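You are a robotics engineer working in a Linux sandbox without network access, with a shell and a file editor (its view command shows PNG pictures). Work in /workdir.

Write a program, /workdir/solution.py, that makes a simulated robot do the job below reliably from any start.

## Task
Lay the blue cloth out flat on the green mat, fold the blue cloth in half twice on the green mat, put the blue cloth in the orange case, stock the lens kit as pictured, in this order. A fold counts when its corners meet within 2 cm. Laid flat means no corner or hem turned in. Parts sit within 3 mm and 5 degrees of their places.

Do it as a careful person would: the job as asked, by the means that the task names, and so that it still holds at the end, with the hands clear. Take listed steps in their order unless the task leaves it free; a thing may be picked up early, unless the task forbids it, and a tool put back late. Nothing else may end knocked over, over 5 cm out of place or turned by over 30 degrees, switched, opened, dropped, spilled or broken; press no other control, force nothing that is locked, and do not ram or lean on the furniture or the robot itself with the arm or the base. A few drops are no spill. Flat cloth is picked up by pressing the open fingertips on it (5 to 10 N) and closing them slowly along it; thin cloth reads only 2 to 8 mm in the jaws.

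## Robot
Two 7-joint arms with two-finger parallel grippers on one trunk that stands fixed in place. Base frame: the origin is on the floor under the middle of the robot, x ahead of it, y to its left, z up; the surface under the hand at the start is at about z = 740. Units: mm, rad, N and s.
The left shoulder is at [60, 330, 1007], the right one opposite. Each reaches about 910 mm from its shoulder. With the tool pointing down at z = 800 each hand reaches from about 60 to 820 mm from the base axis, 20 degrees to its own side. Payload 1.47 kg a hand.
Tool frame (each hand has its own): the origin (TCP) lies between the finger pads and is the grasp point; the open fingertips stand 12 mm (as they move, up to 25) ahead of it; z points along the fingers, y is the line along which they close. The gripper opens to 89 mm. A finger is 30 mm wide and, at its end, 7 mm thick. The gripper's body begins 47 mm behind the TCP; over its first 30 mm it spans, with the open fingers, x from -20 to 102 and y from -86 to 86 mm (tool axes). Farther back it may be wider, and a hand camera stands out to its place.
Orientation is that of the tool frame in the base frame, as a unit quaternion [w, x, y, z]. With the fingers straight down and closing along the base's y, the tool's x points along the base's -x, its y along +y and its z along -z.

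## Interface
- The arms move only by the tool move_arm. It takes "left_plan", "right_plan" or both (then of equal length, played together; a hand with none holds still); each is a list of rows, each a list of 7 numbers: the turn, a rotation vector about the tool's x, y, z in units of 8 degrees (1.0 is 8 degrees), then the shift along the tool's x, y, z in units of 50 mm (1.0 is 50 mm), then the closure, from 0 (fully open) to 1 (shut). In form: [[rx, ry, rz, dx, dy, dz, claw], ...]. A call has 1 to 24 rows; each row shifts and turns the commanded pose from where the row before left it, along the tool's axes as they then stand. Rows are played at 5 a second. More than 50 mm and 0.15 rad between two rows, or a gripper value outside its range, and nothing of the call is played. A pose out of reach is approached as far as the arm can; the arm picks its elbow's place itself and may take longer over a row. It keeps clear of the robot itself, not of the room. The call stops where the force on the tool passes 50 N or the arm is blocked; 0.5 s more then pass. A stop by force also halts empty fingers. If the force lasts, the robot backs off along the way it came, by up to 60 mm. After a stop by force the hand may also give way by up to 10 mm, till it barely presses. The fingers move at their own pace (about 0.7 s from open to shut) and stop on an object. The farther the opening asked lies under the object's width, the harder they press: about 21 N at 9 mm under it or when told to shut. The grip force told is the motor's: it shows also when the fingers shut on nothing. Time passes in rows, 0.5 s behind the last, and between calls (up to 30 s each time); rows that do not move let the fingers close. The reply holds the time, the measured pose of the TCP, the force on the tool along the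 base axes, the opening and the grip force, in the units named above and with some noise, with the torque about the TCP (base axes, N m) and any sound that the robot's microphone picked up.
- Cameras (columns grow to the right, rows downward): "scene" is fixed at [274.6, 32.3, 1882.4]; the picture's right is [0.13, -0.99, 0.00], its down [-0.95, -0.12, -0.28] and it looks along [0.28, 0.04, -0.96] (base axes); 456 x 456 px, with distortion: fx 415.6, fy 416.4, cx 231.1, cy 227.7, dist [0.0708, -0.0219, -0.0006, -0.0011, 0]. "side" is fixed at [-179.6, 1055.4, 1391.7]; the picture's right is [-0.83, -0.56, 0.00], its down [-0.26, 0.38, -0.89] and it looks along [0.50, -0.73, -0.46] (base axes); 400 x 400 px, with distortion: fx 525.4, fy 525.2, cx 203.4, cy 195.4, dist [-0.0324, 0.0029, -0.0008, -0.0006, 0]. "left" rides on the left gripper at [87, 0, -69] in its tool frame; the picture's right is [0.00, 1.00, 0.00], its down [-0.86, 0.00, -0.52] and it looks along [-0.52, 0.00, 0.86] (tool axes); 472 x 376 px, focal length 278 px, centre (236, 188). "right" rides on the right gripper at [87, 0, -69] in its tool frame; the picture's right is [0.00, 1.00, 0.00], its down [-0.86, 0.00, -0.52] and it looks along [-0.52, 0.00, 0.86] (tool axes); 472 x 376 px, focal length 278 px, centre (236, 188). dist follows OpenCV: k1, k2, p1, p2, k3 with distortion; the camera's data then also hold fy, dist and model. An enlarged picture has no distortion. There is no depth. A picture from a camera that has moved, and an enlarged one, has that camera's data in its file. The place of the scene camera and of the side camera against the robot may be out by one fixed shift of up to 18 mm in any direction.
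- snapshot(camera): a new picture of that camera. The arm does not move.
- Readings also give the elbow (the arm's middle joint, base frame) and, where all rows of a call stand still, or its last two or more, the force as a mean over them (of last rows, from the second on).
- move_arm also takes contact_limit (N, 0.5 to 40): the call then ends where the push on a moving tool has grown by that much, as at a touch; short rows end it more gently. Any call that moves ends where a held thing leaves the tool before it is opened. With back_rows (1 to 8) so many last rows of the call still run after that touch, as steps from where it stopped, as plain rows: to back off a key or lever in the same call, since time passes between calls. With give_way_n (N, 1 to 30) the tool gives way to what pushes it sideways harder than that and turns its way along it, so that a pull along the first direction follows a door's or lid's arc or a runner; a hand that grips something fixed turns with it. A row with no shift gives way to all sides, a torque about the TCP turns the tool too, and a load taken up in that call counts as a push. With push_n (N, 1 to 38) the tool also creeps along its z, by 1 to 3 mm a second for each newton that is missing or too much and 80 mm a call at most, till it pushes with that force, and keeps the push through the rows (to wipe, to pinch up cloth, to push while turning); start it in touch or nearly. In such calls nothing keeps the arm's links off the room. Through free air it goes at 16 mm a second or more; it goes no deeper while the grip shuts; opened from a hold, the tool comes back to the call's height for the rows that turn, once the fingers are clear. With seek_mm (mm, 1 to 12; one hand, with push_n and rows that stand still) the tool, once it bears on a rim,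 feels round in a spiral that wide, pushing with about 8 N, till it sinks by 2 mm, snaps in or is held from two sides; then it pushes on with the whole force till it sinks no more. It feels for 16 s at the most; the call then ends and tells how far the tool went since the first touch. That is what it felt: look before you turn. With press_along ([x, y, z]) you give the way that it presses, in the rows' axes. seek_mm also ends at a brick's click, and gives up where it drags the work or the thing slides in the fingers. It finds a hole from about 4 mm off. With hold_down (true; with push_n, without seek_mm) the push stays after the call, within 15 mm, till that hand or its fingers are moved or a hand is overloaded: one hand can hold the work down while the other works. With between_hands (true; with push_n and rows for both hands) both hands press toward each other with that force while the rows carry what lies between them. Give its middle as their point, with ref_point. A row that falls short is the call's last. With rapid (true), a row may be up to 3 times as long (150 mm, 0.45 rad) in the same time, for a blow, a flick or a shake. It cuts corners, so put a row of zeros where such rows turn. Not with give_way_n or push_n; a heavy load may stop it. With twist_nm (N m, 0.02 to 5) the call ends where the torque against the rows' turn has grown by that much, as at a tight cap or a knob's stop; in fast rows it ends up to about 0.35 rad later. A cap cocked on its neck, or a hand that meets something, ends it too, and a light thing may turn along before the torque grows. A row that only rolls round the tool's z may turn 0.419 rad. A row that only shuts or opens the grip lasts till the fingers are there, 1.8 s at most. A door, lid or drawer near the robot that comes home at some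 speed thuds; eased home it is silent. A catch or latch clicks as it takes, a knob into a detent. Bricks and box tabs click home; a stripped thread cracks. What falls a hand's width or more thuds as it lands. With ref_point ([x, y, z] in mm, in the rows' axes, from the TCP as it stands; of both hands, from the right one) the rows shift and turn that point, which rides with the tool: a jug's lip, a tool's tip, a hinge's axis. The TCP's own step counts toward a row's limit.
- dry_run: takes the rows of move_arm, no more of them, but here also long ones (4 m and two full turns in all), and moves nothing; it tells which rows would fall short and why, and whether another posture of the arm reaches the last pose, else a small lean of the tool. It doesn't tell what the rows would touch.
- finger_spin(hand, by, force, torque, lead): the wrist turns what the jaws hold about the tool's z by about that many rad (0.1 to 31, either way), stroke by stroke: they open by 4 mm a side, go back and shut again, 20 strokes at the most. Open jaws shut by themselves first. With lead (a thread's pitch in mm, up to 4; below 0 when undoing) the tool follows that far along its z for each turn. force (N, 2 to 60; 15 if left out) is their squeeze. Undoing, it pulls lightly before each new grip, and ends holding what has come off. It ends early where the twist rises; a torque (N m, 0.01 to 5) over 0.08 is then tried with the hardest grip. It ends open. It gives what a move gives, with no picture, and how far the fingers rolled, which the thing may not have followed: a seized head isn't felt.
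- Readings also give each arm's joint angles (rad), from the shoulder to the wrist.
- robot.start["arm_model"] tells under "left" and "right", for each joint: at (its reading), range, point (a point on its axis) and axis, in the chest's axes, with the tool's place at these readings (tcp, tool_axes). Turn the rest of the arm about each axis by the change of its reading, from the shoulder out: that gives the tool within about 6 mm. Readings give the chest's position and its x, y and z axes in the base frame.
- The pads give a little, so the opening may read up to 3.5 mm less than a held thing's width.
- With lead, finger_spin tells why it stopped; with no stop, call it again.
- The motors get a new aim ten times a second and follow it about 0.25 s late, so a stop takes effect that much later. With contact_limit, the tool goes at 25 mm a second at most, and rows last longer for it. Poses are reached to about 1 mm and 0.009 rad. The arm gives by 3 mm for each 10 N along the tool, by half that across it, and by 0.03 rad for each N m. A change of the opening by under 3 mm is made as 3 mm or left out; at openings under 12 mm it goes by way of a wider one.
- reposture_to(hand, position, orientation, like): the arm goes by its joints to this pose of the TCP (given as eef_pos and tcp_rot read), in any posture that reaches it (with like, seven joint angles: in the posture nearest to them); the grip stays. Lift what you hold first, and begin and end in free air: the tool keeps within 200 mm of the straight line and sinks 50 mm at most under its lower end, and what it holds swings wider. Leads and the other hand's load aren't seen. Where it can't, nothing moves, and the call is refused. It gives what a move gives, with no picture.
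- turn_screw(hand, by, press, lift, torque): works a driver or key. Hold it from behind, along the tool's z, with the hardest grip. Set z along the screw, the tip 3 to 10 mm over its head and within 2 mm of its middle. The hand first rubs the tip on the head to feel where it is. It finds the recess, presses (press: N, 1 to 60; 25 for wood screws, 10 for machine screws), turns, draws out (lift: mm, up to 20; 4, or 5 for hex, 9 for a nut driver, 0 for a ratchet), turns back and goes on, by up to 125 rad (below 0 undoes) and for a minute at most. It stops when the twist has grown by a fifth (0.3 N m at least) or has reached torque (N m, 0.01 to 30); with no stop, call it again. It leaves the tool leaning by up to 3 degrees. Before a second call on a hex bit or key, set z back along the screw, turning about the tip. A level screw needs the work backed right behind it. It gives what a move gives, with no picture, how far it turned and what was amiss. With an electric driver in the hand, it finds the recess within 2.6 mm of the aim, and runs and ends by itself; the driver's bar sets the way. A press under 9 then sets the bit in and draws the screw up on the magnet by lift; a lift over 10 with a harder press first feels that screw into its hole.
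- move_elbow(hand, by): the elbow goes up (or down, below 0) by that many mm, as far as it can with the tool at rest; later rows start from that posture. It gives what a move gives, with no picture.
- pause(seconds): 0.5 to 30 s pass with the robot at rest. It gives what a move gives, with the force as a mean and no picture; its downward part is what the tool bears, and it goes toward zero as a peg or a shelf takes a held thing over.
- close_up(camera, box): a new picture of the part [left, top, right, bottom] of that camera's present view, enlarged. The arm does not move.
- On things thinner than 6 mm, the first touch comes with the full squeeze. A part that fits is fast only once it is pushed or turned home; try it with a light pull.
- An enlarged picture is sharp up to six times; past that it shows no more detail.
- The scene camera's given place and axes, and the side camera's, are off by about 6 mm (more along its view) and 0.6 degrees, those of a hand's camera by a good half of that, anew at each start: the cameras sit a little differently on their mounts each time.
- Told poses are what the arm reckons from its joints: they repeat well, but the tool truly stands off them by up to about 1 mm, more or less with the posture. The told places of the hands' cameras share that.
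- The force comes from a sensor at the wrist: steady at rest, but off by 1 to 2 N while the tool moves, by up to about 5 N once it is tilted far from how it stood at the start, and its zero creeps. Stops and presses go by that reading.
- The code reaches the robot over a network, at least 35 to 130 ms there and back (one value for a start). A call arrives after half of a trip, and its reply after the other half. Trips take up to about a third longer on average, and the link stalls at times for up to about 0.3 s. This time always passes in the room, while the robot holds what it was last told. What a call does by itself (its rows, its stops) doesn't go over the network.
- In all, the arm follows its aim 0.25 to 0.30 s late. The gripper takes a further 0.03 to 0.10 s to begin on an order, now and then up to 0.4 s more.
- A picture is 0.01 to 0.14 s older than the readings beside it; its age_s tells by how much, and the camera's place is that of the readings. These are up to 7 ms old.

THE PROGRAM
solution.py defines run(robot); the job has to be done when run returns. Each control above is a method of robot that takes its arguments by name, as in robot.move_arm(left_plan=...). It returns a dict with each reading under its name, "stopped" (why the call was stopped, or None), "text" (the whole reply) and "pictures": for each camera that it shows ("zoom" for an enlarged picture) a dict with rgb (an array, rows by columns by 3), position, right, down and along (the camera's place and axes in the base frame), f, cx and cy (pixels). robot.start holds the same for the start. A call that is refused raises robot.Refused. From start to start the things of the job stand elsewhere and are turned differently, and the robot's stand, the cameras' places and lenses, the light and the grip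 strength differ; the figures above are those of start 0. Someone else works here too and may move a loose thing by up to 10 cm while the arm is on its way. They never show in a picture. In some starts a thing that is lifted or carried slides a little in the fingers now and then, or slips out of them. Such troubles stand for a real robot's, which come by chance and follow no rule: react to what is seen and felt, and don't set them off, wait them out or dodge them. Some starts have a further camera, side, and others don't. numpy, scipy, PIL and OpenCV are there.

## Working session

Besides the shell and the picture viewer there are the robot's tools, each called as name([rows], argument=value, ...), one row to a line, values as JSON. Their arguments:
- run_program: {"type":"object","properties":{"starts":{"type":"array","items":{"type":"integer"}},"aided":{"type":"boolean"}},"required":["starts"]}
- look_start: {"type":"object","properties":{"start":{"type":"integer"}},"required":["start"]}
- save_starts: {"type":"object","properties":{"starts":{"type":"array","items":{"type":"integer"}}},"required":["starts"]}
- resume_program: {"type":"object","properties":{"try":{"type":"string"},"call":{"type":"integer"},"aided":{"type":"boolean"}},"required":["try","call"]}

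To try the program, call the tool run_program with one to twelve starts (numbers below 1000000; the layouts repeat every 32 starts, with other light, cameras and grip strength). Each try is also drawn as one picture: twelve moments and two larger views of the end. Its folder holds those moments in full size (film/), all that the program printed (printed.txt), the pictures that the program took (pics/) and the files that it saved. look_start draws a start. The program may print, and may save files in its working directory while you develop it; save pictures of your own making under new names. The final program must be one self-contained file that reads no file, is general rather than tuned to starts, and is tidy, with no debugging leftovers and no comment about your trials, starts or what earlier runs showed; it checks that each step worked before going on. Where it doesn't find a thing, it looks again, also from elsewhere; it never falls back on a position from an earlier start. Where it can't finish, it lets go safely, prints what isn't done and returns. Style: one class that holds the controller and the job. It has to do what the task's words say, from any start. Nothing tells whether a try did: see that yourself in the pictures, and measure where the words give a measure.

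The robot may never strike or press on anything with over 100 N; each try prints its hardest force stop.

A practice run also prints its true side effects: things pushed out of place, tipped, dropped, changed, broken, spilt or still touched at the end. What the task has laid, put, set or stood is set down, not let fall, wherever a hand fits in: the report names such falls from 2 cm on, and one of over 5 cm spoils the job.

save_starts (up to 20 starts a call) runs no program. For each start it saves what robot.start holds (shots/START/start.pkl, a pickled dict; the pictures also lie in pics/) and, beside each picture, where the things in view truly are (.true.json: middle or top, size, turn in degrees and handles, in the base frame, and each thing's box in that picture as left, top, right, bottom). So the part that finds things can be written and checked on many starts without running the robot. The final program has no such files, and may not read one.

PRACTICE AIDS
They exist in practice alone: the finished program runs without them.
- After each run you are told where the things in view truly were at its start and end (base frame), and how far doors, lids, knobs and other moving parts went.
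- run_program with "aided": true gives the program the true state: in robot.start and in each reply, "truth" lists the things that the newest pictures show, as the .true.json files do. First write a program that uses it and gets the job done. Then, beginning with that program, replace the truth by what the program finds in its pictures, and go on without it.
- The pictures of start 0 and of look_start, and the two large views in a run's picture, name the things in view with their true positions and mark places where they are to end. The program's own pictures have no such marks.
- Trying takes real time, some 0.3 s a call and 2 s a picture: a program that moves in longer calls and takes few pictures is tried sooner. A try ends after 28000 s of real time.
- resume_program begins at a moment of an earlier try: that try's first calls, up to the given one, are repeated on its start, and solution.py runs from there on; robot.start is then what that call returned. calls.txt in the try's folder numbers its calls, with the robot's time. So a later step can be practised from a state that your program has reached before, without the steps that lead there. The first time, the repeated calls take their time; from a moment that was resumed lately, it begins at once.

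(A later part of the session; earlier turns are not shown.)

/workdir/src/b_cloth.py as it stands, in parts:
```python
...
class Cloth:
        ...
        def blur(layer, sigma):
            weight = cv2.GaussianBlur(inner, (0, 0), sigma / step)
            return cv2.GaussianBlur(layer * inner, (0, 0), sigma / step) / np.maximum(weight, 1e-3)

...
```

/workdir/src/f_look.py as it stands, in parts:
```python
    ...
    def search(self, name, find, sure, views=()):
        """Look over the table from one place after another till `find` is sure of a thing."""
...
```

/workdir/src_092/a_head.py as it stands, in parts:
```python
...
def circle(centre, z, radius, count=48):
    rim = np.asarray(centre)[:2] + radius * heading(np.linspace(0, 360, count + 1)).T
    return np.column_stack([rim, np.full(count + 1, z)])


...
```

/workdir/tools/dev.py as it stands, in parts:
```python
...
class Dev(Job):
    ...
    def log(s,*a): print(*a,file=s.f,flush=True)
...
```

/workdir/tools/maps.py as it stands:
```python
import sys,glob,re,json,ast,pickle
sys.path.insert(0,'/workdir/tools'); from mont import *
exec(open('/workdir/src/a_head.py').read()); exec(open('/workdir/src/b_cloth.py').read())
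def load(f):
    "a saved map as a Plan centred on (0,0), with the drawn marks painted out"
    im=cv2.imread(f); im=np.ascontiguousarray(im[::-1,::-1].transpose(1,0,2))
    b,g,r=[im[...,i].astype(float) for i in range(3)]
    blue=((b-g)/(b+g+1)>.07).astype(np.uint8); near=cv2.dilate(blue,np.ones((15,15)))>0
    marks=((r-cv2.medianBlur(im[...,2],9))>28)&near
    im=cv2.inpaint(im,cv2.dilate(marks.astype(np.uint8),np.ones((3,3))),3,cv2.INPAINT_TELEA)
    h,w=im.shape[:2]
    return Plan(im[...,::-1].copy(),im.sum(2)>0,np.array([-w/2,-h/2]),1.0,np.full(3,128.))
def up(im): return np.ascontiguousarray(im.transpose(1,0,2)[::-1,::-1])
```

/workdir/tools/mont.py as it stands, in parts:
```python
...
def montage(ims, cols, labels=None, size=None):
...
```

```bash
cd /workdir && cat src/c_kit.py src/g_parts.py
```

```text
# ---------------------------------------------------------------------------------- the kit

# Colours against that of the mat: the logarithms of red/green, blue/green and brightness, and their leeway.
GREEN = (0.0, 0.0, -0.1), (0.10, 0.10, 0.6)
BLUE = (-0.19, 0.62, -0.2), (0.2, 0.22, 0.8)
ORANGE = (0.97, -0.38, -0.2), (0.2, 0.28, 0.5)
GREY = (0.29, 0.26, -0.2), (0.1, 0.08, 0.35)
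WHITE = (0.32, 0.20, 0.62), (0.08, 0.06, 0.33)
CREAM = (0.33, 0.09, 0.58), (0.08, 0.06, 0.33)
GLASS = (0.15, 0.24, 0.48), (0.08, 0.07, 0.33)
TEAL = (-0.48, 0.23, -0.07), (0.22, 0.10, 0.33)
DARK_TEAL = (-0.5, 0.13, -0.7), (0.28, 0.13, 0.6)
BROWN = (0.48, -0.2, -0.9), (0.25, 0.22, 0.5)
YELLOW = (0.43, -0.8, -0.4), (0.14, 0.38, 0.6)
RED = (1.0, -0.03, -0.9), (0.3, 0.17, 0.5)
BLACK = (0.15, 0.1, -1.4), (0.2, 0.2, 0.4)

CASE_HALF = (140.0, 100.0)
CASE_FLOOR = 4.0
FOAM_TOP = 24.5
COMPARTMENT = -38.5
HOLE_ROW = 98.2
CARRY = 100.0


@dataclass(frozen=True)
class Part:
    """A round part that stands upright, and its hole in the foam."""
    name: str
    height: float
    radius: float
    top_radius: float
    grip_height: float
    top: tuple
    body: tuple
    hole: float
    hole_radius: float


PARTS = (Part("lens fluid bottle", 75.7, 16.0, 9.1, 42.0, WHITE, BROWN, 72.6, 17.0),
         Part("swab tube", 81.5, 13.5, 13.5, 72.0, WHITE, YELLOW, 33.6, 14.0),
         Part("tissue pot", 45.7, 19.5, 19.5, 41.0, TEAL, DARK_TEAL, -8.2, 20.0),
         Part("pen torch", 63.6, 9.5, 9.3, 55.0, CREAM, RED, -46.2, 9.9),
         Part("pocket microscope", 48.3, 12.5, 10.1, 42.0, GLASS, BLACK, -77.1, 11.4))


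def find_mount(picture):
    """How a hand's camera truly sits, from the outline of the open fingers; None if that does not show."""
    edges = [((15.3, 51.9, 8), (15.3, 51.9, -4)), ((15.3, 47.2, 10.3), (15.3, 50.9, 10.3)),
             ((11, 44.35, 10.45), (-11, 44.35, 10.45)), ((-14.15, 44.35, 6), (-14.15, 44.35, -18))]
    fingers = np.concatenate([strokes(np.linspace(*edge, 14) * [1, side, 1]) for edge in edges for side in (1, -1)])
    fingers, view = (fingers - CAMERA_IN_TOOL) @ CAMERA_AXES, View(picture)

    def outline(mount):
        return view.eye + (fingers - mount[:3]) @ Rotation.from_rotvec(mount[3:], degrees=True).as_matrix() @ view.axes.T

    shifts = grid([0, 0, 0], [13.5, 13.5, 12], [1.5, 1.5, 3])
    shift = shifts[view.likeliest(view.eye + (fingers[::3] - shifts[:, None, None]) @ view.axes.T)]
    mount, share = view.fit(outline, np.r_[shift, 0, 0, 0], np.repeat([5, 0.2], 3), (6, 4, 2.5, 2))
    return mount if share > 0.7 else None


def find_green(picture):
    """The colour in which a picture shows the mat; None if it shows too little of it."""
    pixels = picture["rgb"].reshape(-1, 3).astype(float)
    r, g, b = pixels.T
    mat = (g > 1.12 * r) & (g > 1.05 * b) & (g > 40)
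    return np.median(pixels[mat], 0) if mat.mean() > 0.08 else None


def find_part(view, part, middle, half, base=0.0):
    """Where a part stands in this view, on a level `base` above the table, and how sure that is."""
    step = 1.0 if np.max(half) < 200 else 1.5
    top = view.plan(middle, half, TABLE + base + part.height, step)
    foot = view.plan(middle, half, TABLE + base + 22, step)
    like_top = top.match(part.top)
    filled = top.mean_round(like_top, 0.8 * part.top_radius)
    body = np.clip(foot.mean_round(foot.match(part.body), part.radius + 2) / 0.2, 0, 1)
    score = filled * (1 + 0.5 * body) - top.mean_round(like_top, part.top_radius + 4, part.top_radius + 1)
    score = cv2.GaussianBlur(score, (0, 0), 1.0)
    return top.points(score == score.max())[0], float(score.max())


def fit_part(view, part, point, base=0.0):
    """The exact place of a part from the rim of its top; None if no such rim shows there."""
    scale = view.focal / np.linalg.norm(view.eye - [*point, TABLE + base + part.height])
    point, share = view.fit(lambda centre: strokes(circle(centre, TABLE + base + part.height, part.top_radius)),
                            point, np.full(2, 3.0), np.maximum(np.array([1.8, 1.2, 0.8]) * scale, 1.5))
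    return point if share > 0.45 else None


def find_case(view, middle, half):
    """The case's frame, with the foam at its front end, and how sure that is."""
    plan = view.plan(middle, np.add(half, 200), TABLE + FOAM_TOP, 1.5)
    orange, grey = plan.match(ORANGE), plan.match(GREY)
    holes = [np.concatenate([circle((HOLE_ROW, part.hole), 0, part.hole_radius + more, 5)[1:, :2] for part in PARTS]) for more in (-3, 3)]
    signs = [(orange, border(Frame(np.array([COMPARTMENT, 0]), 0).corners(93, 90), 7)),
             (-orange - grey / 2, border(Frame(np.zeros(2), 0).corners(*np.add(CASE_HALF, 5)), 7)),
             (grey - orange, grid([HOLE_ROW, 0], [33, 88], [66, 22])), (-grey / 2, holes[0]), (grey / 2, holes[1])]
    places, angles, step = grid(middle, np.broadcast_to(half, 2), (9, 9)), np.arange(-180, 180, 6), 9.0
    share = plan.sample(cv2.blur(orange, (130, 130)), places)
    places = places[share >= 0.25 * share.max()]
    for _ in range(3):
        scores = np.zeros((len(angles), len(places)))
        for layer, spots in signs:
            layers = cv2.GaussianBlur(np.dstack([layer, plan.seen.astype(np.float32)]), (0, 0), 0.7 + step / 4)
            for score, angle in zip(scores, angles):
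                total, seen = plan.sample(layers, places[:, None] + Frame(np.zeros(2), angle).at(*spots.T)).mean(1).T
                score += total / np.maximum(seen, 0.4)
        angle, place = np.unravel_index(np.argmax(scores), scores.shape)
        case, step = Frame(places[place], float(angles[angle])), step / 3
        places, angles = grid(case.centre, (5 * step, 5 * step), (step, step)), case.angle + np.arange(-5, 6) * step / 1.5
    return case, float(scores.max())


def fit_hole(view, part, point):
    """The exact place of a part's empty hole, from its rim and the edge of its floor; None if it does not show."""
    rim, floor = (strokes(circle((0, 0), TABLE + level, part.hole_radius)) for level in (FOAM_TOP, CASE_FLOOR))
    through = view.on_level(view.project(floor.mean(1) + [*point, 0]), TABLE + FOAM_TOP)
    edges = np.concatenate([rim, floor[np.linalg.norm(through - point, axis=1) < part.hole_radius - 2]])
    places = grid([*point, 0], [10, 10, 0], [0.8, 0.8, 1])
    guess = places[view.likeliest(edges + places[:, None, None]), :2]
    point, share = view.fit(lambda centre: edges + [*centre, 0], guess, np.full(2, 2.0), (5, 4))
    return point if share > 0.6 else None
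    # ------------------------------------------------------------------------------ the parts

    def others(self, part):
        """The rims of the parts other than this one."""
        return np.concatenate([circle(point, 0, other.radius, 12)[:, :2] for other, point in self.parts.items() if other != part])

    def grip_yaw(self, part, point, tilt):
        """The yaw that leaves the fingers most room round a part."""
        rims = np.vstack([self.others(part), border(self.case.corners(*CASE_HALF), 20)])
        outward = azimuth("right", point)

        def merit(yaw):
            room = Frame(point, yaw).outside(rims, 17 + tilt / 2, part.radius + 26).min()
            reach = reach_margin("right", grip_pose(point, CARRY + part.grip_height, yaw, tilt))
            return min(room, 15) + min(reach, 20) - 0.03 * abs(yaw - outward)

        return max(outward + np.arange(-90, 91, 10), key=merit)

    def hover(self, part, point, yaw, tilt):
        """Bring the right hand to the height at which it carries a part, above a point."""
        pose = grip_pose(point, CARRY + part.grip_height, yaw, tilt)
        self.move(right=[self.raised("right", tip_of(pose)[2] - TABLE), pose])

    def locate(self, part, tilt):
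        """Hover over a part and find its exact place; tell the yaw to take it with."""
        for _ in range(5):
            aim = self.parts[part]
            yaw = self.grip_yaw(part, aim, tilt)
            self.opening["right"] = FULL_OPENING
            self.hover(part, aim, yaw, tilt)
            point, score = find_part(self.picture("right"), part, aim, 120)
            if score < (0.6 if dist(point, aim) < 15 else 0.95):
                self.search_part(part)
                continue
            self.parts[part] = point
            if dist(point, aim) < 15:
                exact = fit_part(self.zoom("right", point, part.height), part, point)
                self.parts[part] = point if exact is None else exact
                return yaw
        raise Trouble(f"the {part.name} is not where it seemed to be")

    def holds(self, part):
        return self.opening["right"] == 0 and -9 < self.width("right") - 2 * part.radius < 3

    def check_part(self, part):
        if not self.holds(part):
            raise Trouble(f"the {part.name} is not in the fingers")

    def pick(self, part, tilt):
        """Take a standing part with the right hand and lift it."""
        yaw = self.locate(part, tilt)
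        point = self.parts[part]
        self.opening["right"] = 2 * part.radius + 22
        self.move(step=20, right=grip_pose(point, part.height + 25, yaw, tilt))
        if self.feel("right", grip_pose(point, part.grip_height, yaw, tilt), 4):
            raise Trouble(f"the fingers met something at the {part.name}")
        self.set_jaws(right=0)
        self.check_part(part)
        self.move(step=25, right=lifted(self.pose("right"), CARRY))
        return yaw

    def bring(self, part, point, yaw, tilt):
        self.move(step=30, right=grip_pose(point, CARRY + part.grip_height, yaw, tilt))
        self.check_part(part)

    def release(self, part):
        """Open the fingers a little and lift them off a part."""
        self.set_jaws(right=2 * part.radius + 14)
        pose = self.pose("right")
        self.move(step=20, right=lifted(pose, max(TABLE + CARRY + part.grip_height - tip_of(pose)[2] - 12, 0)))

    def stand(self, part, point, yaw, tilt):
        """Set the held part down on the mat."""
        self.bring(part, point, yaw, tilt)
        self.move(step=20, right=grip_pose(point, part.grip_height + 30, yaw, tilt))
        self.feel("right", grip_pose(point, part.grip_height - 8, yaw, tilt), 3)
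        self.parts[part] = point
        self.release(part)

    def free_spot(self, part, cloth):
        """A place on the mat where a part is in nothing's way."""
        spots = grid(self.mat(0).mean(0) - [150, 0], (120, (self.left_edge - self.right_edge) / 2 - 30), (10, 10))
        spots = spots[[reach_margin("right", grip_pose(spot, CARRY + part.grip_height, 0, 0)) > 20 for spot in spots]]
        rooms = [self.out_of_the_way(spots, cloth), gaps(spots, self.others(part)) - 40, gaps(spots, self.obstacles) - 45,
                 self.case.outside(spots, *CASE_HALF) - 45, spots[:, 0] - self.front - 25, spots[:, 1] - self.right_edge - 25]
        return spots[np.argmax(np.min(rooms, 0))]

    def make_room(self, cloth):
        """Stand aside the parts that are in the cloth's way."""
        def stand_aside(part):
            tilt = self.lean_for("right", azimuth("right", self.parts[part]), self.parts[part], height=CARRY + part.grip_height)[0]
            self.pick(part, tilt)
            spot = self.free_spot(part, cloth)
            self.stand(part, spot, self.grip_yaw(part, spot, tilt), tilt)

        for part in sorted(PARTS, key=lambda part: self.out_of_the_way(self.parts[part], cloth)):
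            if self.out_of_the_way(self.parts[part], cloth) < 0:
                self.persist(f"Moving the {part.name} aside", 4, lambda: stand_aside(part), lambda: self.release(part))
        self.park("right")

    def hole(self, part):
        return self.case.at(HOLE_ROW, part.hole)

    def sight_hole(self, part, yaw, tilt):
        """Bring the held part over its hole and find the hole's exact place; tell the yaw to set it in with."""
        for _ in range(4):
            yaw, hole = nearest(self.case.angle + 90, yaw, 180), self.hole(part)
            self.bring(part, hole, yaw, tilt)
            exact = fit_hole(self.zoom("right", hole, FOAM_TOP), part, hole)
            if exact is not None:
                self.case = Frame(self.case.centre + exact - hole, self.case.angle)
                return yaw
            self.move(step=30, right=self.raised("right", 280))
            case, score = find_case(self.picture("right"), self.case.centre, 130)
            if score > 1.2:
                self.case = case
        raise Trouble(f"the hole for the {part.name} is not to be seen")

    def sink(self, part, yaw, tilt):
        """Lower the held part into its hole, tapping round that place where it meets the foam.

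        A part that has slid in the fingers lands early in the hole too: a tap beside the hole tells which it was.
        """
        rings = [radius * heading(angle) for radius, step in ((0, 360), (1.3, 60), (2.5, 30)) for angle in range(0, 360, step)]
        foam, clear = 0.0, FOAM_TOP + 26
        for offset in [rings[0], 8 * self.case.ahead, *rings]:
            floor = grip_pose(self.hole(part) + offset, CASE_FLOOR + part.grip_height, yaw, tilt)
            self.move(step=15, right=[lifted(self.pose("right"), floor[2] + clear - self.pose("right")[2]), lifted(floor, clear)])
            self.feel("right", lifted(floor, -4), 2.5, step=4)
            self.check_part(part)
            level = self.pose("right")[2] - floor[2]
            if level < max(foam - 14, 5):
                return
            foam, clear = max(foam, level), max(foam, level) + (5 if foam else 26)
        raise Trouble(f"the {part.name} does not go into its hole")

    def seat(self, part):
        """Take a part and set it into its hole in the foam."""
        hole, height = self.hole(part), CARRY + part.grip_height
        yaw = nearest(self.case.angle + 90, azimuth("right", hole), 180)
        tilt = max(self.lean_for("right", azimuth("right", self.parts[part]), self.parts[part], height=height)[0],
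                   self.lean_for("right", yaw, hole, height=height)[0])
        self.pick(part, tilt)
        self.sink(part, self.sight_hole(part, yaw, tilt), tilt)
        self.parts[part] = self.hole(part)
        self.release(part)
        self.check_seat(part)

    def check_seat(self, part):
        view = self.zoom("right", self.hole(part), CASE_FLOOR + part.height)
        point, score = find_part(view, part, self.hole(part), 20, CASE_FLOOR)
        if score < 0.5 or dist(point, self.hole(part)) > 4.5:
            raise Trouble(f"the {part.name} does not sit in its hole")

    def stock(self):
        for part in PARTS:
            self.persist(f"Stocking the {part.name}", 4, lambda: self.seat(part), lambda: self.release(part))
        self.park("right")

    def persist(self, step, tries, attempt, tidy):
        """Try a step till it works, tidying up after each try that does not."""
        for _ in range(tries):
            try:
                return attempt()
            except Trouble as trouble:
                self.tell(f"{step}: {trouble}.")
                tidy()
        raise Trouble(f"{step} did not work")
```

```bash
cd /workdir && ls runs | awk -F_ '{print $1}' | uniq -c | tail -22 | tr '\n' ';'; echo; for d in src_089 src_092; do echo "=== $d"; sed -n '/def take_anywhere/,/def lay_anew/p' $d/h_cloth.py | sed -n '/def draw_out/,$p'; sed -n '/def inner_points/,/def box/p' $d/b_cloth.py; done
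```

```text
      1 073;      1 074;      1 075;      1 076;     12 077;      1 078;      1 079;      1 080;      4 081;      4 082;      9 083;      1 084;      9 085;      1 086;      1 087;      1 088;      1 089;      1 090;      1 091;      1 092;     10 093;      6 094;
=== src_089
    def draw_out(self, cloth):
        """Hang the cloth from the left hand and lay it out in a line. What hung lowest, a corner, trails last."""
        work = self.work
        self.park("right")
        self.take_anywhere("left", cloth)
        stations = [(-80, -40, 310), (-120, -175, 435), (-115, -165, 400), (60, 235, 25)]
        way = [within_reach("left", tip_pose(work.at(ahead, side), height, work.angle + 60)) for ahead, side, height in stations]
        self.move(step=35, left=way[:2])
        self.check_hold("left")
        self.move(step=25, left=way[2:])
        self.check_hold("left")

    def unfurl(self, cloth):
        """Take what hangs lowest with one hand after the other, till they hold neighbouring corners and the cloth falls open."""
        work = self.work
        self.draw_out(cloth)
        held = tip_of(self.pose("left"))[:2]
        cloth = self.see_cloth(self.look_from("right", work.at(-90, -110), 360, work.at(-50, -10)), work.at(-40, 0), 250)
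        tip = max(cloth.outline, key=lambda point: dist(point, held))
        self.note("length", dist(tip, held), self.width("left"))
        if dist(tip, held) < 265:
            self.cloth_place = (tip + held) / 2
            return
        points, depths = cloth.inner_points()
        away = np.linalg.norm(points - tip, axis=1)
        self.pinch_best("right", points, away + 9 * np.maximum(away - 52, 0) - 4 * np.minimum(depths, 30), work.angle + 66, 25)
        for _ in range(3):
            self.lay_away()
            if self.width("right") > self.TWO_LAYERS:
                return
            self.set_jaws(left=self.PINCH_SPAN + 15)
            cloth = self.see_cloth(self.look_down("left", work.at(-20, 40), 520, work.angle), work.centre, 300)
            self.note("area", cloth.area / 900)
            if cloth.is_spread() or cloth.offers_hem(work.angle, NEAR):
                self.put_cloth_down()
                return self.lay_anew(self.look_at_cloth())
            # With both fingers well inside the outline, only the top layer comes up.
            points, depths = cloth.inner_points()
            away = np.linalg.norm(points - tip_of(self.pose("right"))[:2], axis=1)
            costs = work.local(points) @ [1, 0.15] + 3 * np.maximum(215 - away, 0) - 4 * np.minimum(depths, 55)
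            self.pinch_best("left", points, costs, work.angle + 120)
        self.lay_away()

    def lay_anew(self, cloth):
    def inner_points(self):
        """Points all over the cloth, and how far each lies inside its outline."""
        points = self.plan.points(self.mask)[::7]
        return points, self.plan.sample(cv2.distanceTransform(self.mask, cv2.DIST_L2, 5), points) * self.plan.step

    def box(self):
=== src_092
    def draw_out(self, cloth):
        """Hang the cloth from the left hand and lay it out in a line. What hung lowest, a corner, trails last."""
        work = self.work
        self.park("right")
        self.take_anywhere("left", cloth)
        stations = [(-80, -40, 310), (-120, -175, 435), (-115, -165, 400), (60, 235, 25)]
        way = [within_reach("left", tip_pose(work.at(ahead, side), height, work.angle + 60)) for ahead, side, height in stations]
        self.move(step=35, left=way[:2])
        self.check_hold("left")
        self.move(step=25, left=way[2:])
        self.check_hold("left")

    def unfurl(self, cloth):
        """Take what hangs lowest with one hand after the other, till they hold neighbouring corners and the cloth falls open."""
        work = self.work
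        self.draw_out(cloth)
        held = tip_of(self.pose("left"))[:2]
        cloth = self.see_cloth(self.look_from("right", work.at(-90, -110), 360, work.at(-50, -10)), work.at(-40, 0), 250)
        tip = max(cloth.outline, key=lambda point: dist(point, held))
        self.note("length", dist(tip, held), self.width("left"))
        if dist(tip, held) < 265:
            self.cloth_place = (tip + held) / 2
            return
        points, depths, _ = cloth.inner_points()
        away = np.linalg.norm(points - tip, axis=1)
        self.pinch_best("right", points, away + 9 * np.maximum(away - 52, 0) - 4 * np.minimum(depths, 30), work.angle + 66, 25)
        for _ in range(3):
            self.lay_away()
            if self.width("right") > self.TWO_LAYERS:
                return
            self.set_jaws(left=self.PINCH_SPAN + 15)
            cloth = self.see_cloth(self.look_down("left", work.at(-20, 40), 520, work.angle), work.centre, 300)
            self.note("area", cloth.area / 900)
            if cloth.is_spread() or cloth.offers_hem(work.angle, NEAR):
                self.put_cloth_down()
                return self.lay_anew(self.look_at_cloth())
            # With both fingers on smooth cloth well inside the outline, only the top layer comes up.
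            points, depths, clearances = cloth.inner_points()
            away = np.linalg.norm(points - tip_of(self.pose("right"))[:2], axis=1)
            costs = (work.local(points) @ [1, 0.15] + np.maximum(220 - away, 0) + 6 * np.maximum(180 - away, 0)
                     - 3 * np.minimum(depths, 55) - 4 * np.minimum(depths, 30) - 5 * np.minimum(clearances, 36))
            self.pinch_best("left", points, costs, work.angle + 120, -12)
        self.lay_away()

    def lay_anew(self, cloth):
    def inner_points(self):
        """Points all over the cloth, how far each lies inside its outline, and how far from a crease."""
        points = self.plan.points(self.mask)[::7]
        smooth = 1 - cv2.morphologyEx(self.creases.astype(np.uint8), cv2.MORPH_OPEN, np.ones((2, 2)))
        return points, *(self.plan.sample(cv2.distanceTransform(mask, cv2.DIST_L2, 5), points) * self.plan.step
                         for mask in (self.mask, smooth))

    def box(self):
```

```bash
cd /workdir && for r in 085 086 087 088 089 090 091 092 093 094; do for d in runs/${r}_*; do echo "$(basename $d): $(tail -1 $d/printed.txt | cut -c1-330)"; done; done; cat tools/lib.py | head -60; cat tools/mk.sh
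```

```text
085_start11: e e m m m 23 D d2 l297/3 A s304/3/2 a30 A s231/3/2 a33 A s239/3/3 a28 A s227/4/3 34 D d1 l291/2 A s320/2/2 a33 A s251/2/2 a33 A s302/2/2 a36 A s250/3/2 41 D d0 l248/2 TimeoutError() 1548s
085_start12: e e m m 24 D d0 ! 26 D d2 l316/2 A s349/2/11 40 D d1 l216/2 26 D d2 l329/2 A s329/2/4 e 46 D d1 l232/2 27 D d3 l335/3 A s324/3/2 a36 A s233/2/2 a27 A s203/2/2 a58 A s276/2/2 TimeoutError() 1403s
085_start13: e e m m 23 D d1 l360/2 A s380/2/2 a41 A s235/2/2 a71 76 T 83 g 97 A s274/2/10 86 g 98 F [13] G e [[61]] C [[36]] t484 1046s
085_start2: e e m m m 26 D d1 l361/2 A s388/2/2 a42 A s261/2/2 a75 79 T 86 g 98 A s259/2/2 84 g 98 g 99 F [8] G [[18]] C [[21]] t504 970s
085_start4: e e m m m 22 D d1 l374/2 ! 44 D d3 l353/2 A s345/2/2 a41 A s247/8/2 a70 73 T 76 g 95 A s256/2/2 85 g 98 g 98 T 79 g 80 A s282/10/2 TimeoutError() 1056s
085_start5: e e m m m 26 D d1 l350/2 A s340/2/2 a41 A s239/2/2 a56 A s260/2/2 a36 A s257/2/2 54 D d1 l340/2 A s342/2/5 44 D d0 l239/2 24 D d4 l343/2 A s344/2/2 a35 A s242/8/2 a60 TimeoutError() 1408s
085_start7: e e m m m m 24 D d4 l228/2 28 D d0 l276/2 A s291/3/2 a21 A s228/5/2 a24 A s231/3/2 a33 ! 40 D d3 l262/2 32 D d3 l253/4 31 D d3 l246/4 34 D d3 l255/3 TimeoutError() 1251s
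085_start8: e e m m m 20 D d2 l249/3 30 D d2 l316/2 A s321/2/2 a43 A s236/2/2 a78 81 T 86 g 98 A s270/2/2 87 g 98 T e 83 g 98 A s268/2/2 TimeoutError() 1057s
085_start9: e e m m 24 D d2 ! 28 D d2 l287/3 A s310/3/2 a40 A s234/2/2 a29 A s309/2/2 a20 A s248/2/2 25 D d3 l377/3 A s355/3/3 a36 A s241/2/3 a27 A s235/3/3 a22 A s330/2/3 35 D d0 l283/2 A s299/2/2 a39 A s239/2/2 a51 TimeoutError() 1929s
086_start3: e [[7]] b7 Trouble('the right hand did not get to [391. 315. 833.]') 13s
087_start3: e [[7]] b7 KeyError('left') 8s
088_start3: e [[7]] b7 PicklingError("Can't pickle <class '<run_path>.View'>: import of module '<run_path>' failed") 16s
089_start3: e [[7]] b7 C [[12]] t12 n10 n10 170s
090_start8: 98 r[3, 2, 7, 17] t[278, 284, 287, 292, 399, 407] 99 r[4, 0, 8, 2] t[287, 291, 294, 294, 407, 417] 100 r[2, 2, 1, 4] t[292, 292, 295, 296, 412, 418] 100 r[1, 0, 2, 2] t[293, 293, 296, 297, 416, 417] 85s
091_start4: 95 r[6, 3, 41, 1] t[261, 261, 288, 294, 362, 415] 94 r[4, 11, 14, 11] t[259, 262, 290, 291, 381, 397] 93 r[3, 9, 18, 13] t[257, 263, 288, 288, 378, 396] 92 r[2, 13, 22, 13] t[259, 264, 283, 284, 375, 394] 94s
092_start4: 95 r[6, 3, 41, 1] b[23, 17, 63, 18] t[261, 261, 288, 294, 362, 415] 83 r[6, 2, 81, 1] b[25, 19, 26, 18] t[243, 244, 289, 294, 331, 416] 100 r[1, 0, 1, 2] b[22, 18, 21, 18] t[290, 293, 295, 296, 413, 416] 100 r[1, 1, 1, 1] b[23, 19, 20, 19] t[292, 294, 295, 297, 416, 416] 100 r[1, 1, 1, 2] b[25, 16, 21, 17] t[292, 295, 296, 296, 
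093_start15: e e m m m m m 22 D d2 l261/2 A s252/2/2 a26 A s221/11/2 a49 A s208/2/2 a34 A s219/2/2 35 D d1 l250/9 A s266/9/2 a30 A s197/2/2 a34 A s319/3/2 a27 A s193/2/2 48 D d1 l284/2 A s268/2/2 a37 A s214/2/2 a35 A s248/2/2 a22 A s231/2/2 32 D d1 l292/9 A s278/9/3 a25 A s235/2/4 e 27 D d1 l301/2 A s301/2/2 a41 A s191/2/2 a29 A s205/3/2 a25
093_start17: e e m m m m m 23 D d2 l355/2 A s386/2/2 a44 A s215/8/2 a59 65 T 78 g 96 x 100 F e [14] G c23 e [[14]] C [[11]] d0 [44] D d0 l213/2 30 D d5 l221/3 27 D d4 l232/3 A s217/3/3 a16 A s200/4/3 a17 A s199/3/3 a18 A s188/5/3 27 D d1 l283/2 A s280/2/2 a58 TimeoutError() 2491s
093_start19: e e m ! m m 23 D d0 l345/2 A s297/2/3 a42 A s207/2/3 a30 A s199/3/3 a29 A s223/3/3 26 D d2 l255/2 A s242/2/2 a38 A s188/3/2 a29 A s351/2/2 a42 A s205/2/2 28 D d3 l324/3 A s289/3/3 a35 A s184/3/3 a28 A s222/3/3 a26 A s203/6/3 22 D d3 l281/3 A s245/3/3 a26 A s186/3/3 a22 A s179/3/3 a22 A s191/4/3 24 D d2 l332/2 A s312/2/3 a38 A s1
093_start20: e e m m 24 D d4 l346/2 A s312/2/2 a32 A s206/2/2 a44 A s288/2/2 a32 A s214/2/2 33 D d1 l210/3 21 D d3 l282/6 A s265/6/3 a42 A s205/10/3 a69 75 T 80 g 95 g 94 x 97 u36 85 x 98 F [2] G c20 e [[13]] C [[16]] s s s s s ok5/5 gap16 t867 2099s
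093_start21: e e m m 25 D d2 l276/3 A s260/3/2 a36 A s220/2/2 a69 76 T 87 g 97 u57 83 x 88 u34 77 x 82 A s268/2/2 82 g 93 x 92 x 96 x 95 x 97 T e 88 g 100 F [9] G c24 e [[8]] C [[13]] s s s s s ok5/5 gap13 t875 1689s
093_start22: e e m m m m 23 D d1 l352/2 A s342/2/2 a47 A s203/2/2 a44 A s292/2/2 a30 A s228/2/2 52 T 79 g 95 x 99 F [10] G c30 e [[16]] C [[23]] s s s s s ok5/5 gap23 t683 1605s
093_start23: e e m ! m m m ! m 24 D d3 l389/2 A s367/2/2 a43 A s202/3/2 a30 A s278/2/2 a21 A s214/2/2 21 D d3 l287/2 A s304/2/2 a33 A s223/2/2 a35 A s237/2/2 a30 A s319/2/2 33 D d4 l307/3 A s281/3/3 a31 A s199/3/3 a23 A s286/2/3 a23 A s190/3/3 30 D d4 l199/2 [31] D d2 l240/3 A s196/3/2 a17 A s213/7/2 a18 A s195/4/2 a17 A s184/4/2 TimeoutErro
093_start25: e e m m m m 31 D d1 l320/2 A s327/2/2 a38 A s215/10/2 a69 73 T ! 28 D d2 l286/2 A s288/2/3 a30 A s188/2/3 a20 A s192/3/3 a18 A s241/4/3 23 D d4 l263/5 A s249/5/2 a20 A s183/5/2 a20 A s303/3/2 a21 A s217/3/2 26 D d1 l233/2 A s211/2/2 a61 65 T 69 69 A s212/2/2 81 g 93 g 94 u43 TimeoutError() 2719s
093_start26: e e m m m m ! m m 25 D d2 l282/2 A s275/2/3 a60 65 T 83 g 97 x 96 u40 84 x 97 x 100 u35 87 x 100 A s280/10/2 85 g 95 g 95 x 95 x 96 x 96 x 95 T e 85 g 99 u45 86 x 96 u43 82 x 95 u44 84 x 96 u39 84 x 96 A s273/11/2 84 g TimeoutError() 1640s
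093_start28: e e m 24 D d2 l249/2 A s276/2/2 a41 A s240/3/2 a28 A s265/2/2 a35 A s292/2/2 32 D d0 l334/2 A s318/2/2 a38 A s227/2/2 a61 64 T 86 g 98 x 97 x 95 x 99 x 97 F 50 D d0 l326/2 A s311/2/2 a36 A s214/2/2 a60 64 T 83 g 98 u41 85 x 98 g 98 F TimeoutError() 2113s
094_start19: e e m m 23 D d0 l371/2 A s354/2/3 a37 P A s181/3/3 a28 P A s309/3/3 a20 26 D d2 l245/3 A s217/3/3 a25 P A s307/2/3 a30 P A s205/2/3 a29 34 D d3 l290/2 A s287/2/2 a31 P A s226/2/2 a51 P A s341/2/2 a26 TimeoutError() 1724s
094_start20: e e m m 24 D d4 l276/2 A s259/2/7 a38 46 D d0 l340/2 A s330/2/2 a36 P A s218/2/2 a30 P A s324/2/2 a32 42 D d3 l308/2 A s318/2/2 a27 P A s195/2/2 a20 26 D d2 l279/3 A s265/2/3 a25 P A s181/2/3 a30 P A s302/2/3 a21 TimeoutError() 1837s
094_start21: e e m 25 D d2 l366/2 A s342/2/3 a35 P A s205/2/3 a34 P A s277/2/3 a15 20 D d3 l236/3 26 D d3 l229/4 25 D d2 l297/2 A s314/2/2 a28 P A s239/2/2 a72 TimeoutError() 1188s
094_start23: e e m ! ! ! ! Trouble('Moving the tissue pot aside did not work') 109s
094_start26: e e m m m m m 25 D d2 l327/2 A s294/2/8 a35 39 D d0 l318/2 A s301/2/2 a44 P A s275/2/2 a32 P A s190/3/2 a31 34 D d0 l327/2 A s303/2/2 a37 P A s184/2/2 a56 P A s330/2/2 a28 TimeoutError() 1290s
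094_start28: e e m 24 D d2 ! 28 D d1 l365/2 A s338/2/2 a44 P A s184/2/2 a30 P A s276/3/2 a18 23 D d3 l374/2 A s367/2/2 a39 P A s223/2/2 a46 P A s259/2/2 a28 TimeoutError() 1246s
def tgaps(j):
    C=np.array(j.T['blue cloth']['own_corners']); return sorted(int(np.linalg.norm(C[a]-C[b])) for a in range(4) for b in range(a))
def sides(cl): b=cl.box(); return np.round([dist(b[0],b[1]),dist(b[1],b[2])]).tolist()
def side(j): j.act('close_up',camera='side',box=getattr(j,"sb",[20,110,220,310]))
def cl_loc(j,name,F):
    j.act('snapshot',camera='scene'); C=np.array(j.T['blue cloth']['own_corners']); L=np.c_[F.local(C),C[:,2]-740]
    j.log('##',name,np.round(L-[*L.mean(0)[:2],0]).astype(int).tolist(),'mean',L.mean(0)[:2].round(),'max',tgaps(j)[-1],'top',j.T['blue cloth']['top_z']-740); return tgaps(j)[-1]
def dry_path(j,hand,poses):
    p,ax=j.pose(hand)[:3],j.axes(hand); rows=[]
    for P in poses:
        new=tool_axes(*P[3:]); rows.append(j.row(hand,Rotation.from_matrix(ax.T@new).as_rotvec(),ax.T@(P[:3]-p))); p,ax=P[:3],new
    return j.robot.dry_run(**{hand+'_plan':rows})
def slide_test(j,tilt,depth,stations,way,hand='right',pics=False,lean=0):
    cloth=j.look_at_cloth(); piece=cloth.frame(j.spine_side); j.park('left')
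    j.move(right=j.way_to(hand,tip_pose(piece.at(30,0),130,piece.angle+90,tilt))); below=j.cloth_below(hand)
    spine=piece.at(below.edge(piece,0,FAR,0),np.mean([below.edge(piece,1,sign,30) for sign in (1,-1)]))
    g=[cl_loc(j,'before',piece)]; j.scoop(hand,spine,-piece.ahead,depth,tilt); g.append(cl_loc(j,'scooped',piece))
    if pics: side(j)
    for a,s,h,*r in stations:
        j.move(step=15,right=tip_pose(way.at(a,s),h,way.angle+90,tilt,*r)); g.append(cl_loc(j,'at %d'%a,way))
        if pics: side(j)
    j.slip_off(hand); j.put_cloth_down(); g.append(cl_loc(j,'free',way)); j.story.append(str(g))
    if pics: side(j)
    j.cloth_place=way.at(a-50,s); j.spine_side=way.angle
def rel(j,F):
    j.act('snapshot',camera='scene'); L=F.local(np.array(j.T['blue cloth']['own_corners']))
    return '(%d,%d|%d)'%(*np.round((L[1]+L[2]-L[0]-L[3])/2),tgaps(j)[-1])
def slide_rel(j,tilt,depth,moves,hand='right'):
    cloth=j.look_at_cloth(); piece=cloth.frame(j.spine_side); j.park('left')
    j.move(right=j.way_to(hand,tip_pose(piece.at(30,0),130,piece.angle+90,tilt))); below=j.cloth_below(hand)
    spine=piece.at(below.edge(piece,0,FAR,0),np.mean([below.edge(piece,1,sign,30) for sign in (1,-1)]))
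    g=[rel(j,piece)]; j.scoop(hand,spine,-piece.ahead,depth,tilt); g.append('s'+rel(j,piece)); p=spine-depth*piece.ahead; F=Frame(p,-90)
    for legs in moves:
        j.move(step=15,right=[tip_pose(F.at(a,s),h,t,tilt) for a,s,h,t in legs]); g.append(rel(j,Frame(p,legs[-1][3]-90)))
    j.slip_off(hand); j.put_cloth_down(); g.append('f'+rel(j,F)); j.log('## RES',tilt,depth,*g)
    j.cloth_place=F.at(legs[-1][0]-50,legs[-1][1]); j.spine_side=-90
def corner_carry(j,dest,side_,L=None,pics=True):
    B=j.brink; j.clamp_overhang(side_); g=[cl_loc(j,'clamped',B)]; P=Frame(B.at(1,side_),0); d=np.array([1,-1])/2**.5
    def R(F,u,h,t,r=33): return tip_pose(F.at(*(u*d)),h,F.angle-90,t,r)
    j.move(step=15,right=[R(P,0,25,0),R(P,40,100,20),R(P,110,180,35,20),R(P,150,240,40,15)]); g.append(cl_loc(j,'hang',B)); side(j)
    j.move(step=25,right=R(dest,185,240,40,15)); side(j)
    j.move(step=15,right=[R(dest,185,195,40,15),R(dest,130,160,35,22)]); side(j)
    j.move(step=15,right=[R(dest,60,95,20,30),R(dest,15,35,5),R(dest,0,12,0)]); g.append(cl_loc(j,'laid',B)); side(j)
    j.slip_off('right'); j.put_cloth_down(); g.append(cl_loc(j,'free',B)); side(j); j.story.append(str(g)); j.cloth_place=dest.at(70,-70); j.look_at_cloth()
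def tow(start,angle,h0,pts,L=114):
    out=[]; p=np.array([*start,h0],float)
    for q in pts:
        q=np.array(q,float); n=int(np.linalg.norm(q-p)/14)+1; d=(q-p)/n; leg=[]
        for i in range(n):
            p=p+d; angle+=np.degrees(d[:2]@heading(angle+90)/L); leg.append((p[:2],p[2],angle))
        out.append(leg)
    return out
def tow_rel(j,tilt,depth,pts,hand='right',L=114,pics=False):
    cloth=j.look_at_cloth(); piece=cloth.frame(j.spine_side); j.park('left')
    j.move(right=j.way_to(hand,tip_pose(piece.at(30,0),130,piece.angle+90,tilt))); below=j.cloth_below(hand)
    spine=piece.at(below.edge(piece,0,FAR,0),np.mean([below.edge(piece,1,sign,30) for sign in (1,-1)]))
    g=[rel(j,piece)]; j.scoop(hand,spine,-piece.ahead,depth,tilt); g.append('s'+rel(j,piece)); p=spine-depth*piece.ahead
    for leg in tow(p,piece.angle,25,pts,L):
        j.move(step=16,right=[tip_pose(q,h,a+90,tilt) for q,h,a in leg]); F=Frame(leg[-1][0],leg[-1][2]); g.append('%d'%F.angle+rel(j,F)+'%d'%F.local(np.array(j.T['blue cloth']['own_corners']).mean(0))[1])
        if pics: side(j)
#!/bin/bash
cd /workdir; cat src/[a-y]_*.py tools/dev.py tools/lib.py ${1:-exp.py} > solution.py; python3 -c "import ast;ast.parse(open('solution.py').read())"
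```

```bash
cd /workdir && cat tools/t_unf.py; ls runs/094_start28 | head -60; cat tools/t_regrip3.py
```

```text
exec(open('/workdir/tools/maps.py').read())
run=sys.argv[1]; starts=sys.argv[2].split(','); per=int(sys.argv[3]); skip=int(sys.argv[4]) if len(sys.argv)>4 else 0
ims=[];L=[]
for s in starts:
    d=glob.glob('runs/%s_start%s'%(run,s))[0]; lines=open(d+'/log.txt').read().split('\n'); k=0; row=[]
    m=re.search(r'work Frame',open(d+'/log.txt').read())
    for f in sorted(glob.glob(d+'/v*unfurl.jpg')):
        n=int(f.split('/')[-1].split('_')[1]); im=cv2.imread(f); i=[j for j,l in enumerate(lines) if l.startswith('%d '%n)][0]
        H=im.shape[0]; C=re.search(r'(\[\[.*\]\])',lines[i])
        # origin from the drawn work square is unknown: use the hand's pinch and the true corners
        row.append((im,'%s:%d'%(s,n),lines[i:i+6]))
    for im,l,ls in row[skip:skip+per]: ims.append(im[:int(im.shape[0]*.85)]); L.append(l)
    for k in range(per-len(row[skip:skip+per])): ims.append(np.zeros((9,9,3),np.uint8)); L.append('')
cv2.imwrite('view/a.png',montage(ims,per,L,(1960//per,int(1960//per*.85))))
calls.txt
film
film.png
log.txt
pics
printed.txt
solution.py
v01_20_survey.jpg
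v02_42_look_at_clot.jpg
v03_53_look_at_clot.jpg
v04_64_unfurl.jpg
v05_76_look_beside_.jpg
v06_83_look_beside_.jpg
v07_95_look_beside_.jpg
v08_102_look_beside_.jpg
v09_114_look_beside_.jpg
v10_120_look_at_clot.jpg
v11_131_unfurl.jpg
v12_143_look_beside_.jpg
v13_150_look_beside_.jpg
v14_162_look_beside_.jpg
v15_169_look_beside_.jpg
v16_181_look_beside_.jpg
exec(open('/workdir/tools/maps.py').read())
ims=[];L=[]
def marked(d,n,C,P=None,P2=None):
    im=cv2.imread(glob.glob(d+'/v*_%d_*.jpg'%n)[0]); ring=np.zeros((15,15),np.float32); cv2.circle(ring,(7,7),6,1,1); ring-=ring.mean()
    r=cv2.filter2D(np.minimum(im[...,2].astype(np.float32)-cv2.medianBlur(im[...,2],7),90),-1,ring)
    off=np.c_[-(C[:,1]-C[0,1]),-(C[:,0]-C[0,0])]; S=sum(np.roll(r,(-o[1],-o[0]),(0,1)) for o in off); v,u=np.unravel_index(np.argmax(cv2.blur(S,(2,2))),S.shape)
    px=lambda q:(int(u-(q[1]-C[0,1])),int(v-(q[0]-C[0,0])))
    if P2 is not None: cv2.arrowedLine(im,px(P),px(P2),(0,255,255),2)
    elif P is not None:
        for s in (-1,1):
            c=P[:2]+s*25*heading(P[3]+90); cv2.line(im,px(c-15*heading(P[3])),px(c+15*heading(P[3])),(0,255,255),2)
    for k,c in enumerate(C): cv2.putText(im,'%d:%d'%(k,c[2]-740),px(c),0,.55,(0,0,255),2)
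    return im[100:470,90:540]
def pose(l): return np.array(ast.literal_eval(re.search(r'L(\[.*?\])',l)[1]))
def shot(l): return int(l.split()[0]),np.array(ast.literal_eval(re.search(r'(\[\[.*\]\])',l)[1]))
for d in sorted(sum([glob.glob('runs/%s_*'%r) for r in sys.argv[1].split(',')],[])):
    lines=open(d+'/log.txt').read().split('\n')
    for i,l in enumerate(lines):
        if l!='## take_apex': continue
        first=sum(x=='## take_apex' for x in lines[max(k for k in range(i) if 'draw_out' in lines[k]):i])==0
        if not first: continue
        seg=lines[i:i+26]
        try:
            sh=[shot(x) for x in seg if 'close_up' in x]; fe=[pose(x) for x in seg if 'feel<touch_down' in x]; sl=[pose(x) for x in seg if ' slide<' in x]
            o=[marked(d,*shot(lines[i-2]),fe[0],sl[-1]),marked(d,*sh[0],fe[1]),marked(d,*sh[1])]
            ims+=o; L+=[d[6:].replace('start','')+':%d'%sh[0][0],'',re.search(r'span (\S+ \S+)',' '.join(seg))[1]]
        except Exception as e: print(e)
print(len(ims)//3); k=int(sys.argv[2]) if len(sys.argv)>2 else 0; cv2.imwrite('view/a.png',montage(ims[k:k+36],6,L[k:k+36],(330,270)))
```

```bash
cd /workdir && cat tools/maps.py; cat > tools/t_drawn.py <<'E'
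exec(open('/workdir/tools/maps.py').read())
ims=[];L=[]
def shot(l): return int(l.split()[0]),np.array(ast.literal_eval(re.search(r'(\[\[.*\]\])',l)[1]))
def marked(d,n,C):
    im=cv2.imread(glob.glob(d+'/v*_%d_*.jpg'%n)[0]); ring=np.zeros((15,15),np.float32); cv2.circle(ring,(7,7),6,1,1); ring-=ring.mean()
    r=cv2.filter2D(np.minimum(im[...,2].astype(np.float32)-cv2.medianBlur(im[...,2],7),90),-1,ring)
    off=np.c_[-(C[:,1]-C[0,1]),-(C[:,0]-C[0,0])]; S=sum(np.roll(r,(-o[1],-o[0]),(0,1)) for o in off); v,u=np.unravel_index(np.argmax(cv2.blur(S,(2,2))),S.shape)
    px=lambda q:(int(u-(q[1]-C[0,1])),int(v-(q[0]-C[0,0])))
    for k,c in enumerate(C): cv2.putText(im,'%d:%d'%(k,c[2]-740),px(c+[0,-8,0]),0,.5,(0,0,255),2)
    return im
for d in sorted(sum([glob.glob('runs/%s_*'%r) for r in sys.argv[1].split(',')],[])):
    lines=open(d+'/log.txt').read().split('\n')
    for i,l in enumerate(lines):
        if not l.startswith('## note length'): continue
        if float(l.split()[3])<float(sys.argv[2]): continue
        k=max(k for k in range(i) if 'snapshot' in lines[k] or 'close_up' in lines[k])
        try: n,C=shot(lines[k]); ims.append(marked(d,n,C)[30:430]); L.append(d[6:].replace('start','')+':%d l%s'%(n,l.split()[3][:3]))
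        except Exception as e: print(e)
print(len(ims)); k=int(sys.argv[3]); cv2.imwrite('view/a.png',montage(ims[k:k+20],5,L[k:k+20],(400,320)))
E
python3 tools/t_drawn.py 093,094 300 0
```

```text
import sys,glob,re,json,ast,pickle
sys.path.insert(0,'/workdir/tools'); from mont import *
exec(open('/workdir/src/a_head.py').read()); exec(open('/workdir/src/b_cloth.py').read())
def load(f):
    "a saved map as a Plan centred on (0,0), with the drawn marks painted out"
    im=cv2.imread(f); im=np.ascontiguousarray(im[::-1,::-1].transpose(1,0,2))
    b,g,r=[im[...,i].astype(float) for i in range(3)]
    blue=((b-g)/(b+g+1)>.07).astype(np.uint8); near=cv2.dilate(blue,np.ones((15,15)))>0
    marks=((r-cv2.medianBlur(im[...,2],9))>28)&near
    im=cv2.inpaint(im,cv2.dilate(marks.astype(np.uint8),np.ones((3,3))),3,cv2.INPAINT_TELEA)
    h,w=im.shape[:2]
    return Plan(im[...,::-1].copy(),im.sum(2)>0,np.array([-w/2,-h/2]),1.0,np.full(3,128.))
def up(im): return np.ascontiguousarray(im.transpose(1,0,2)[::-1,::-1])
21
```

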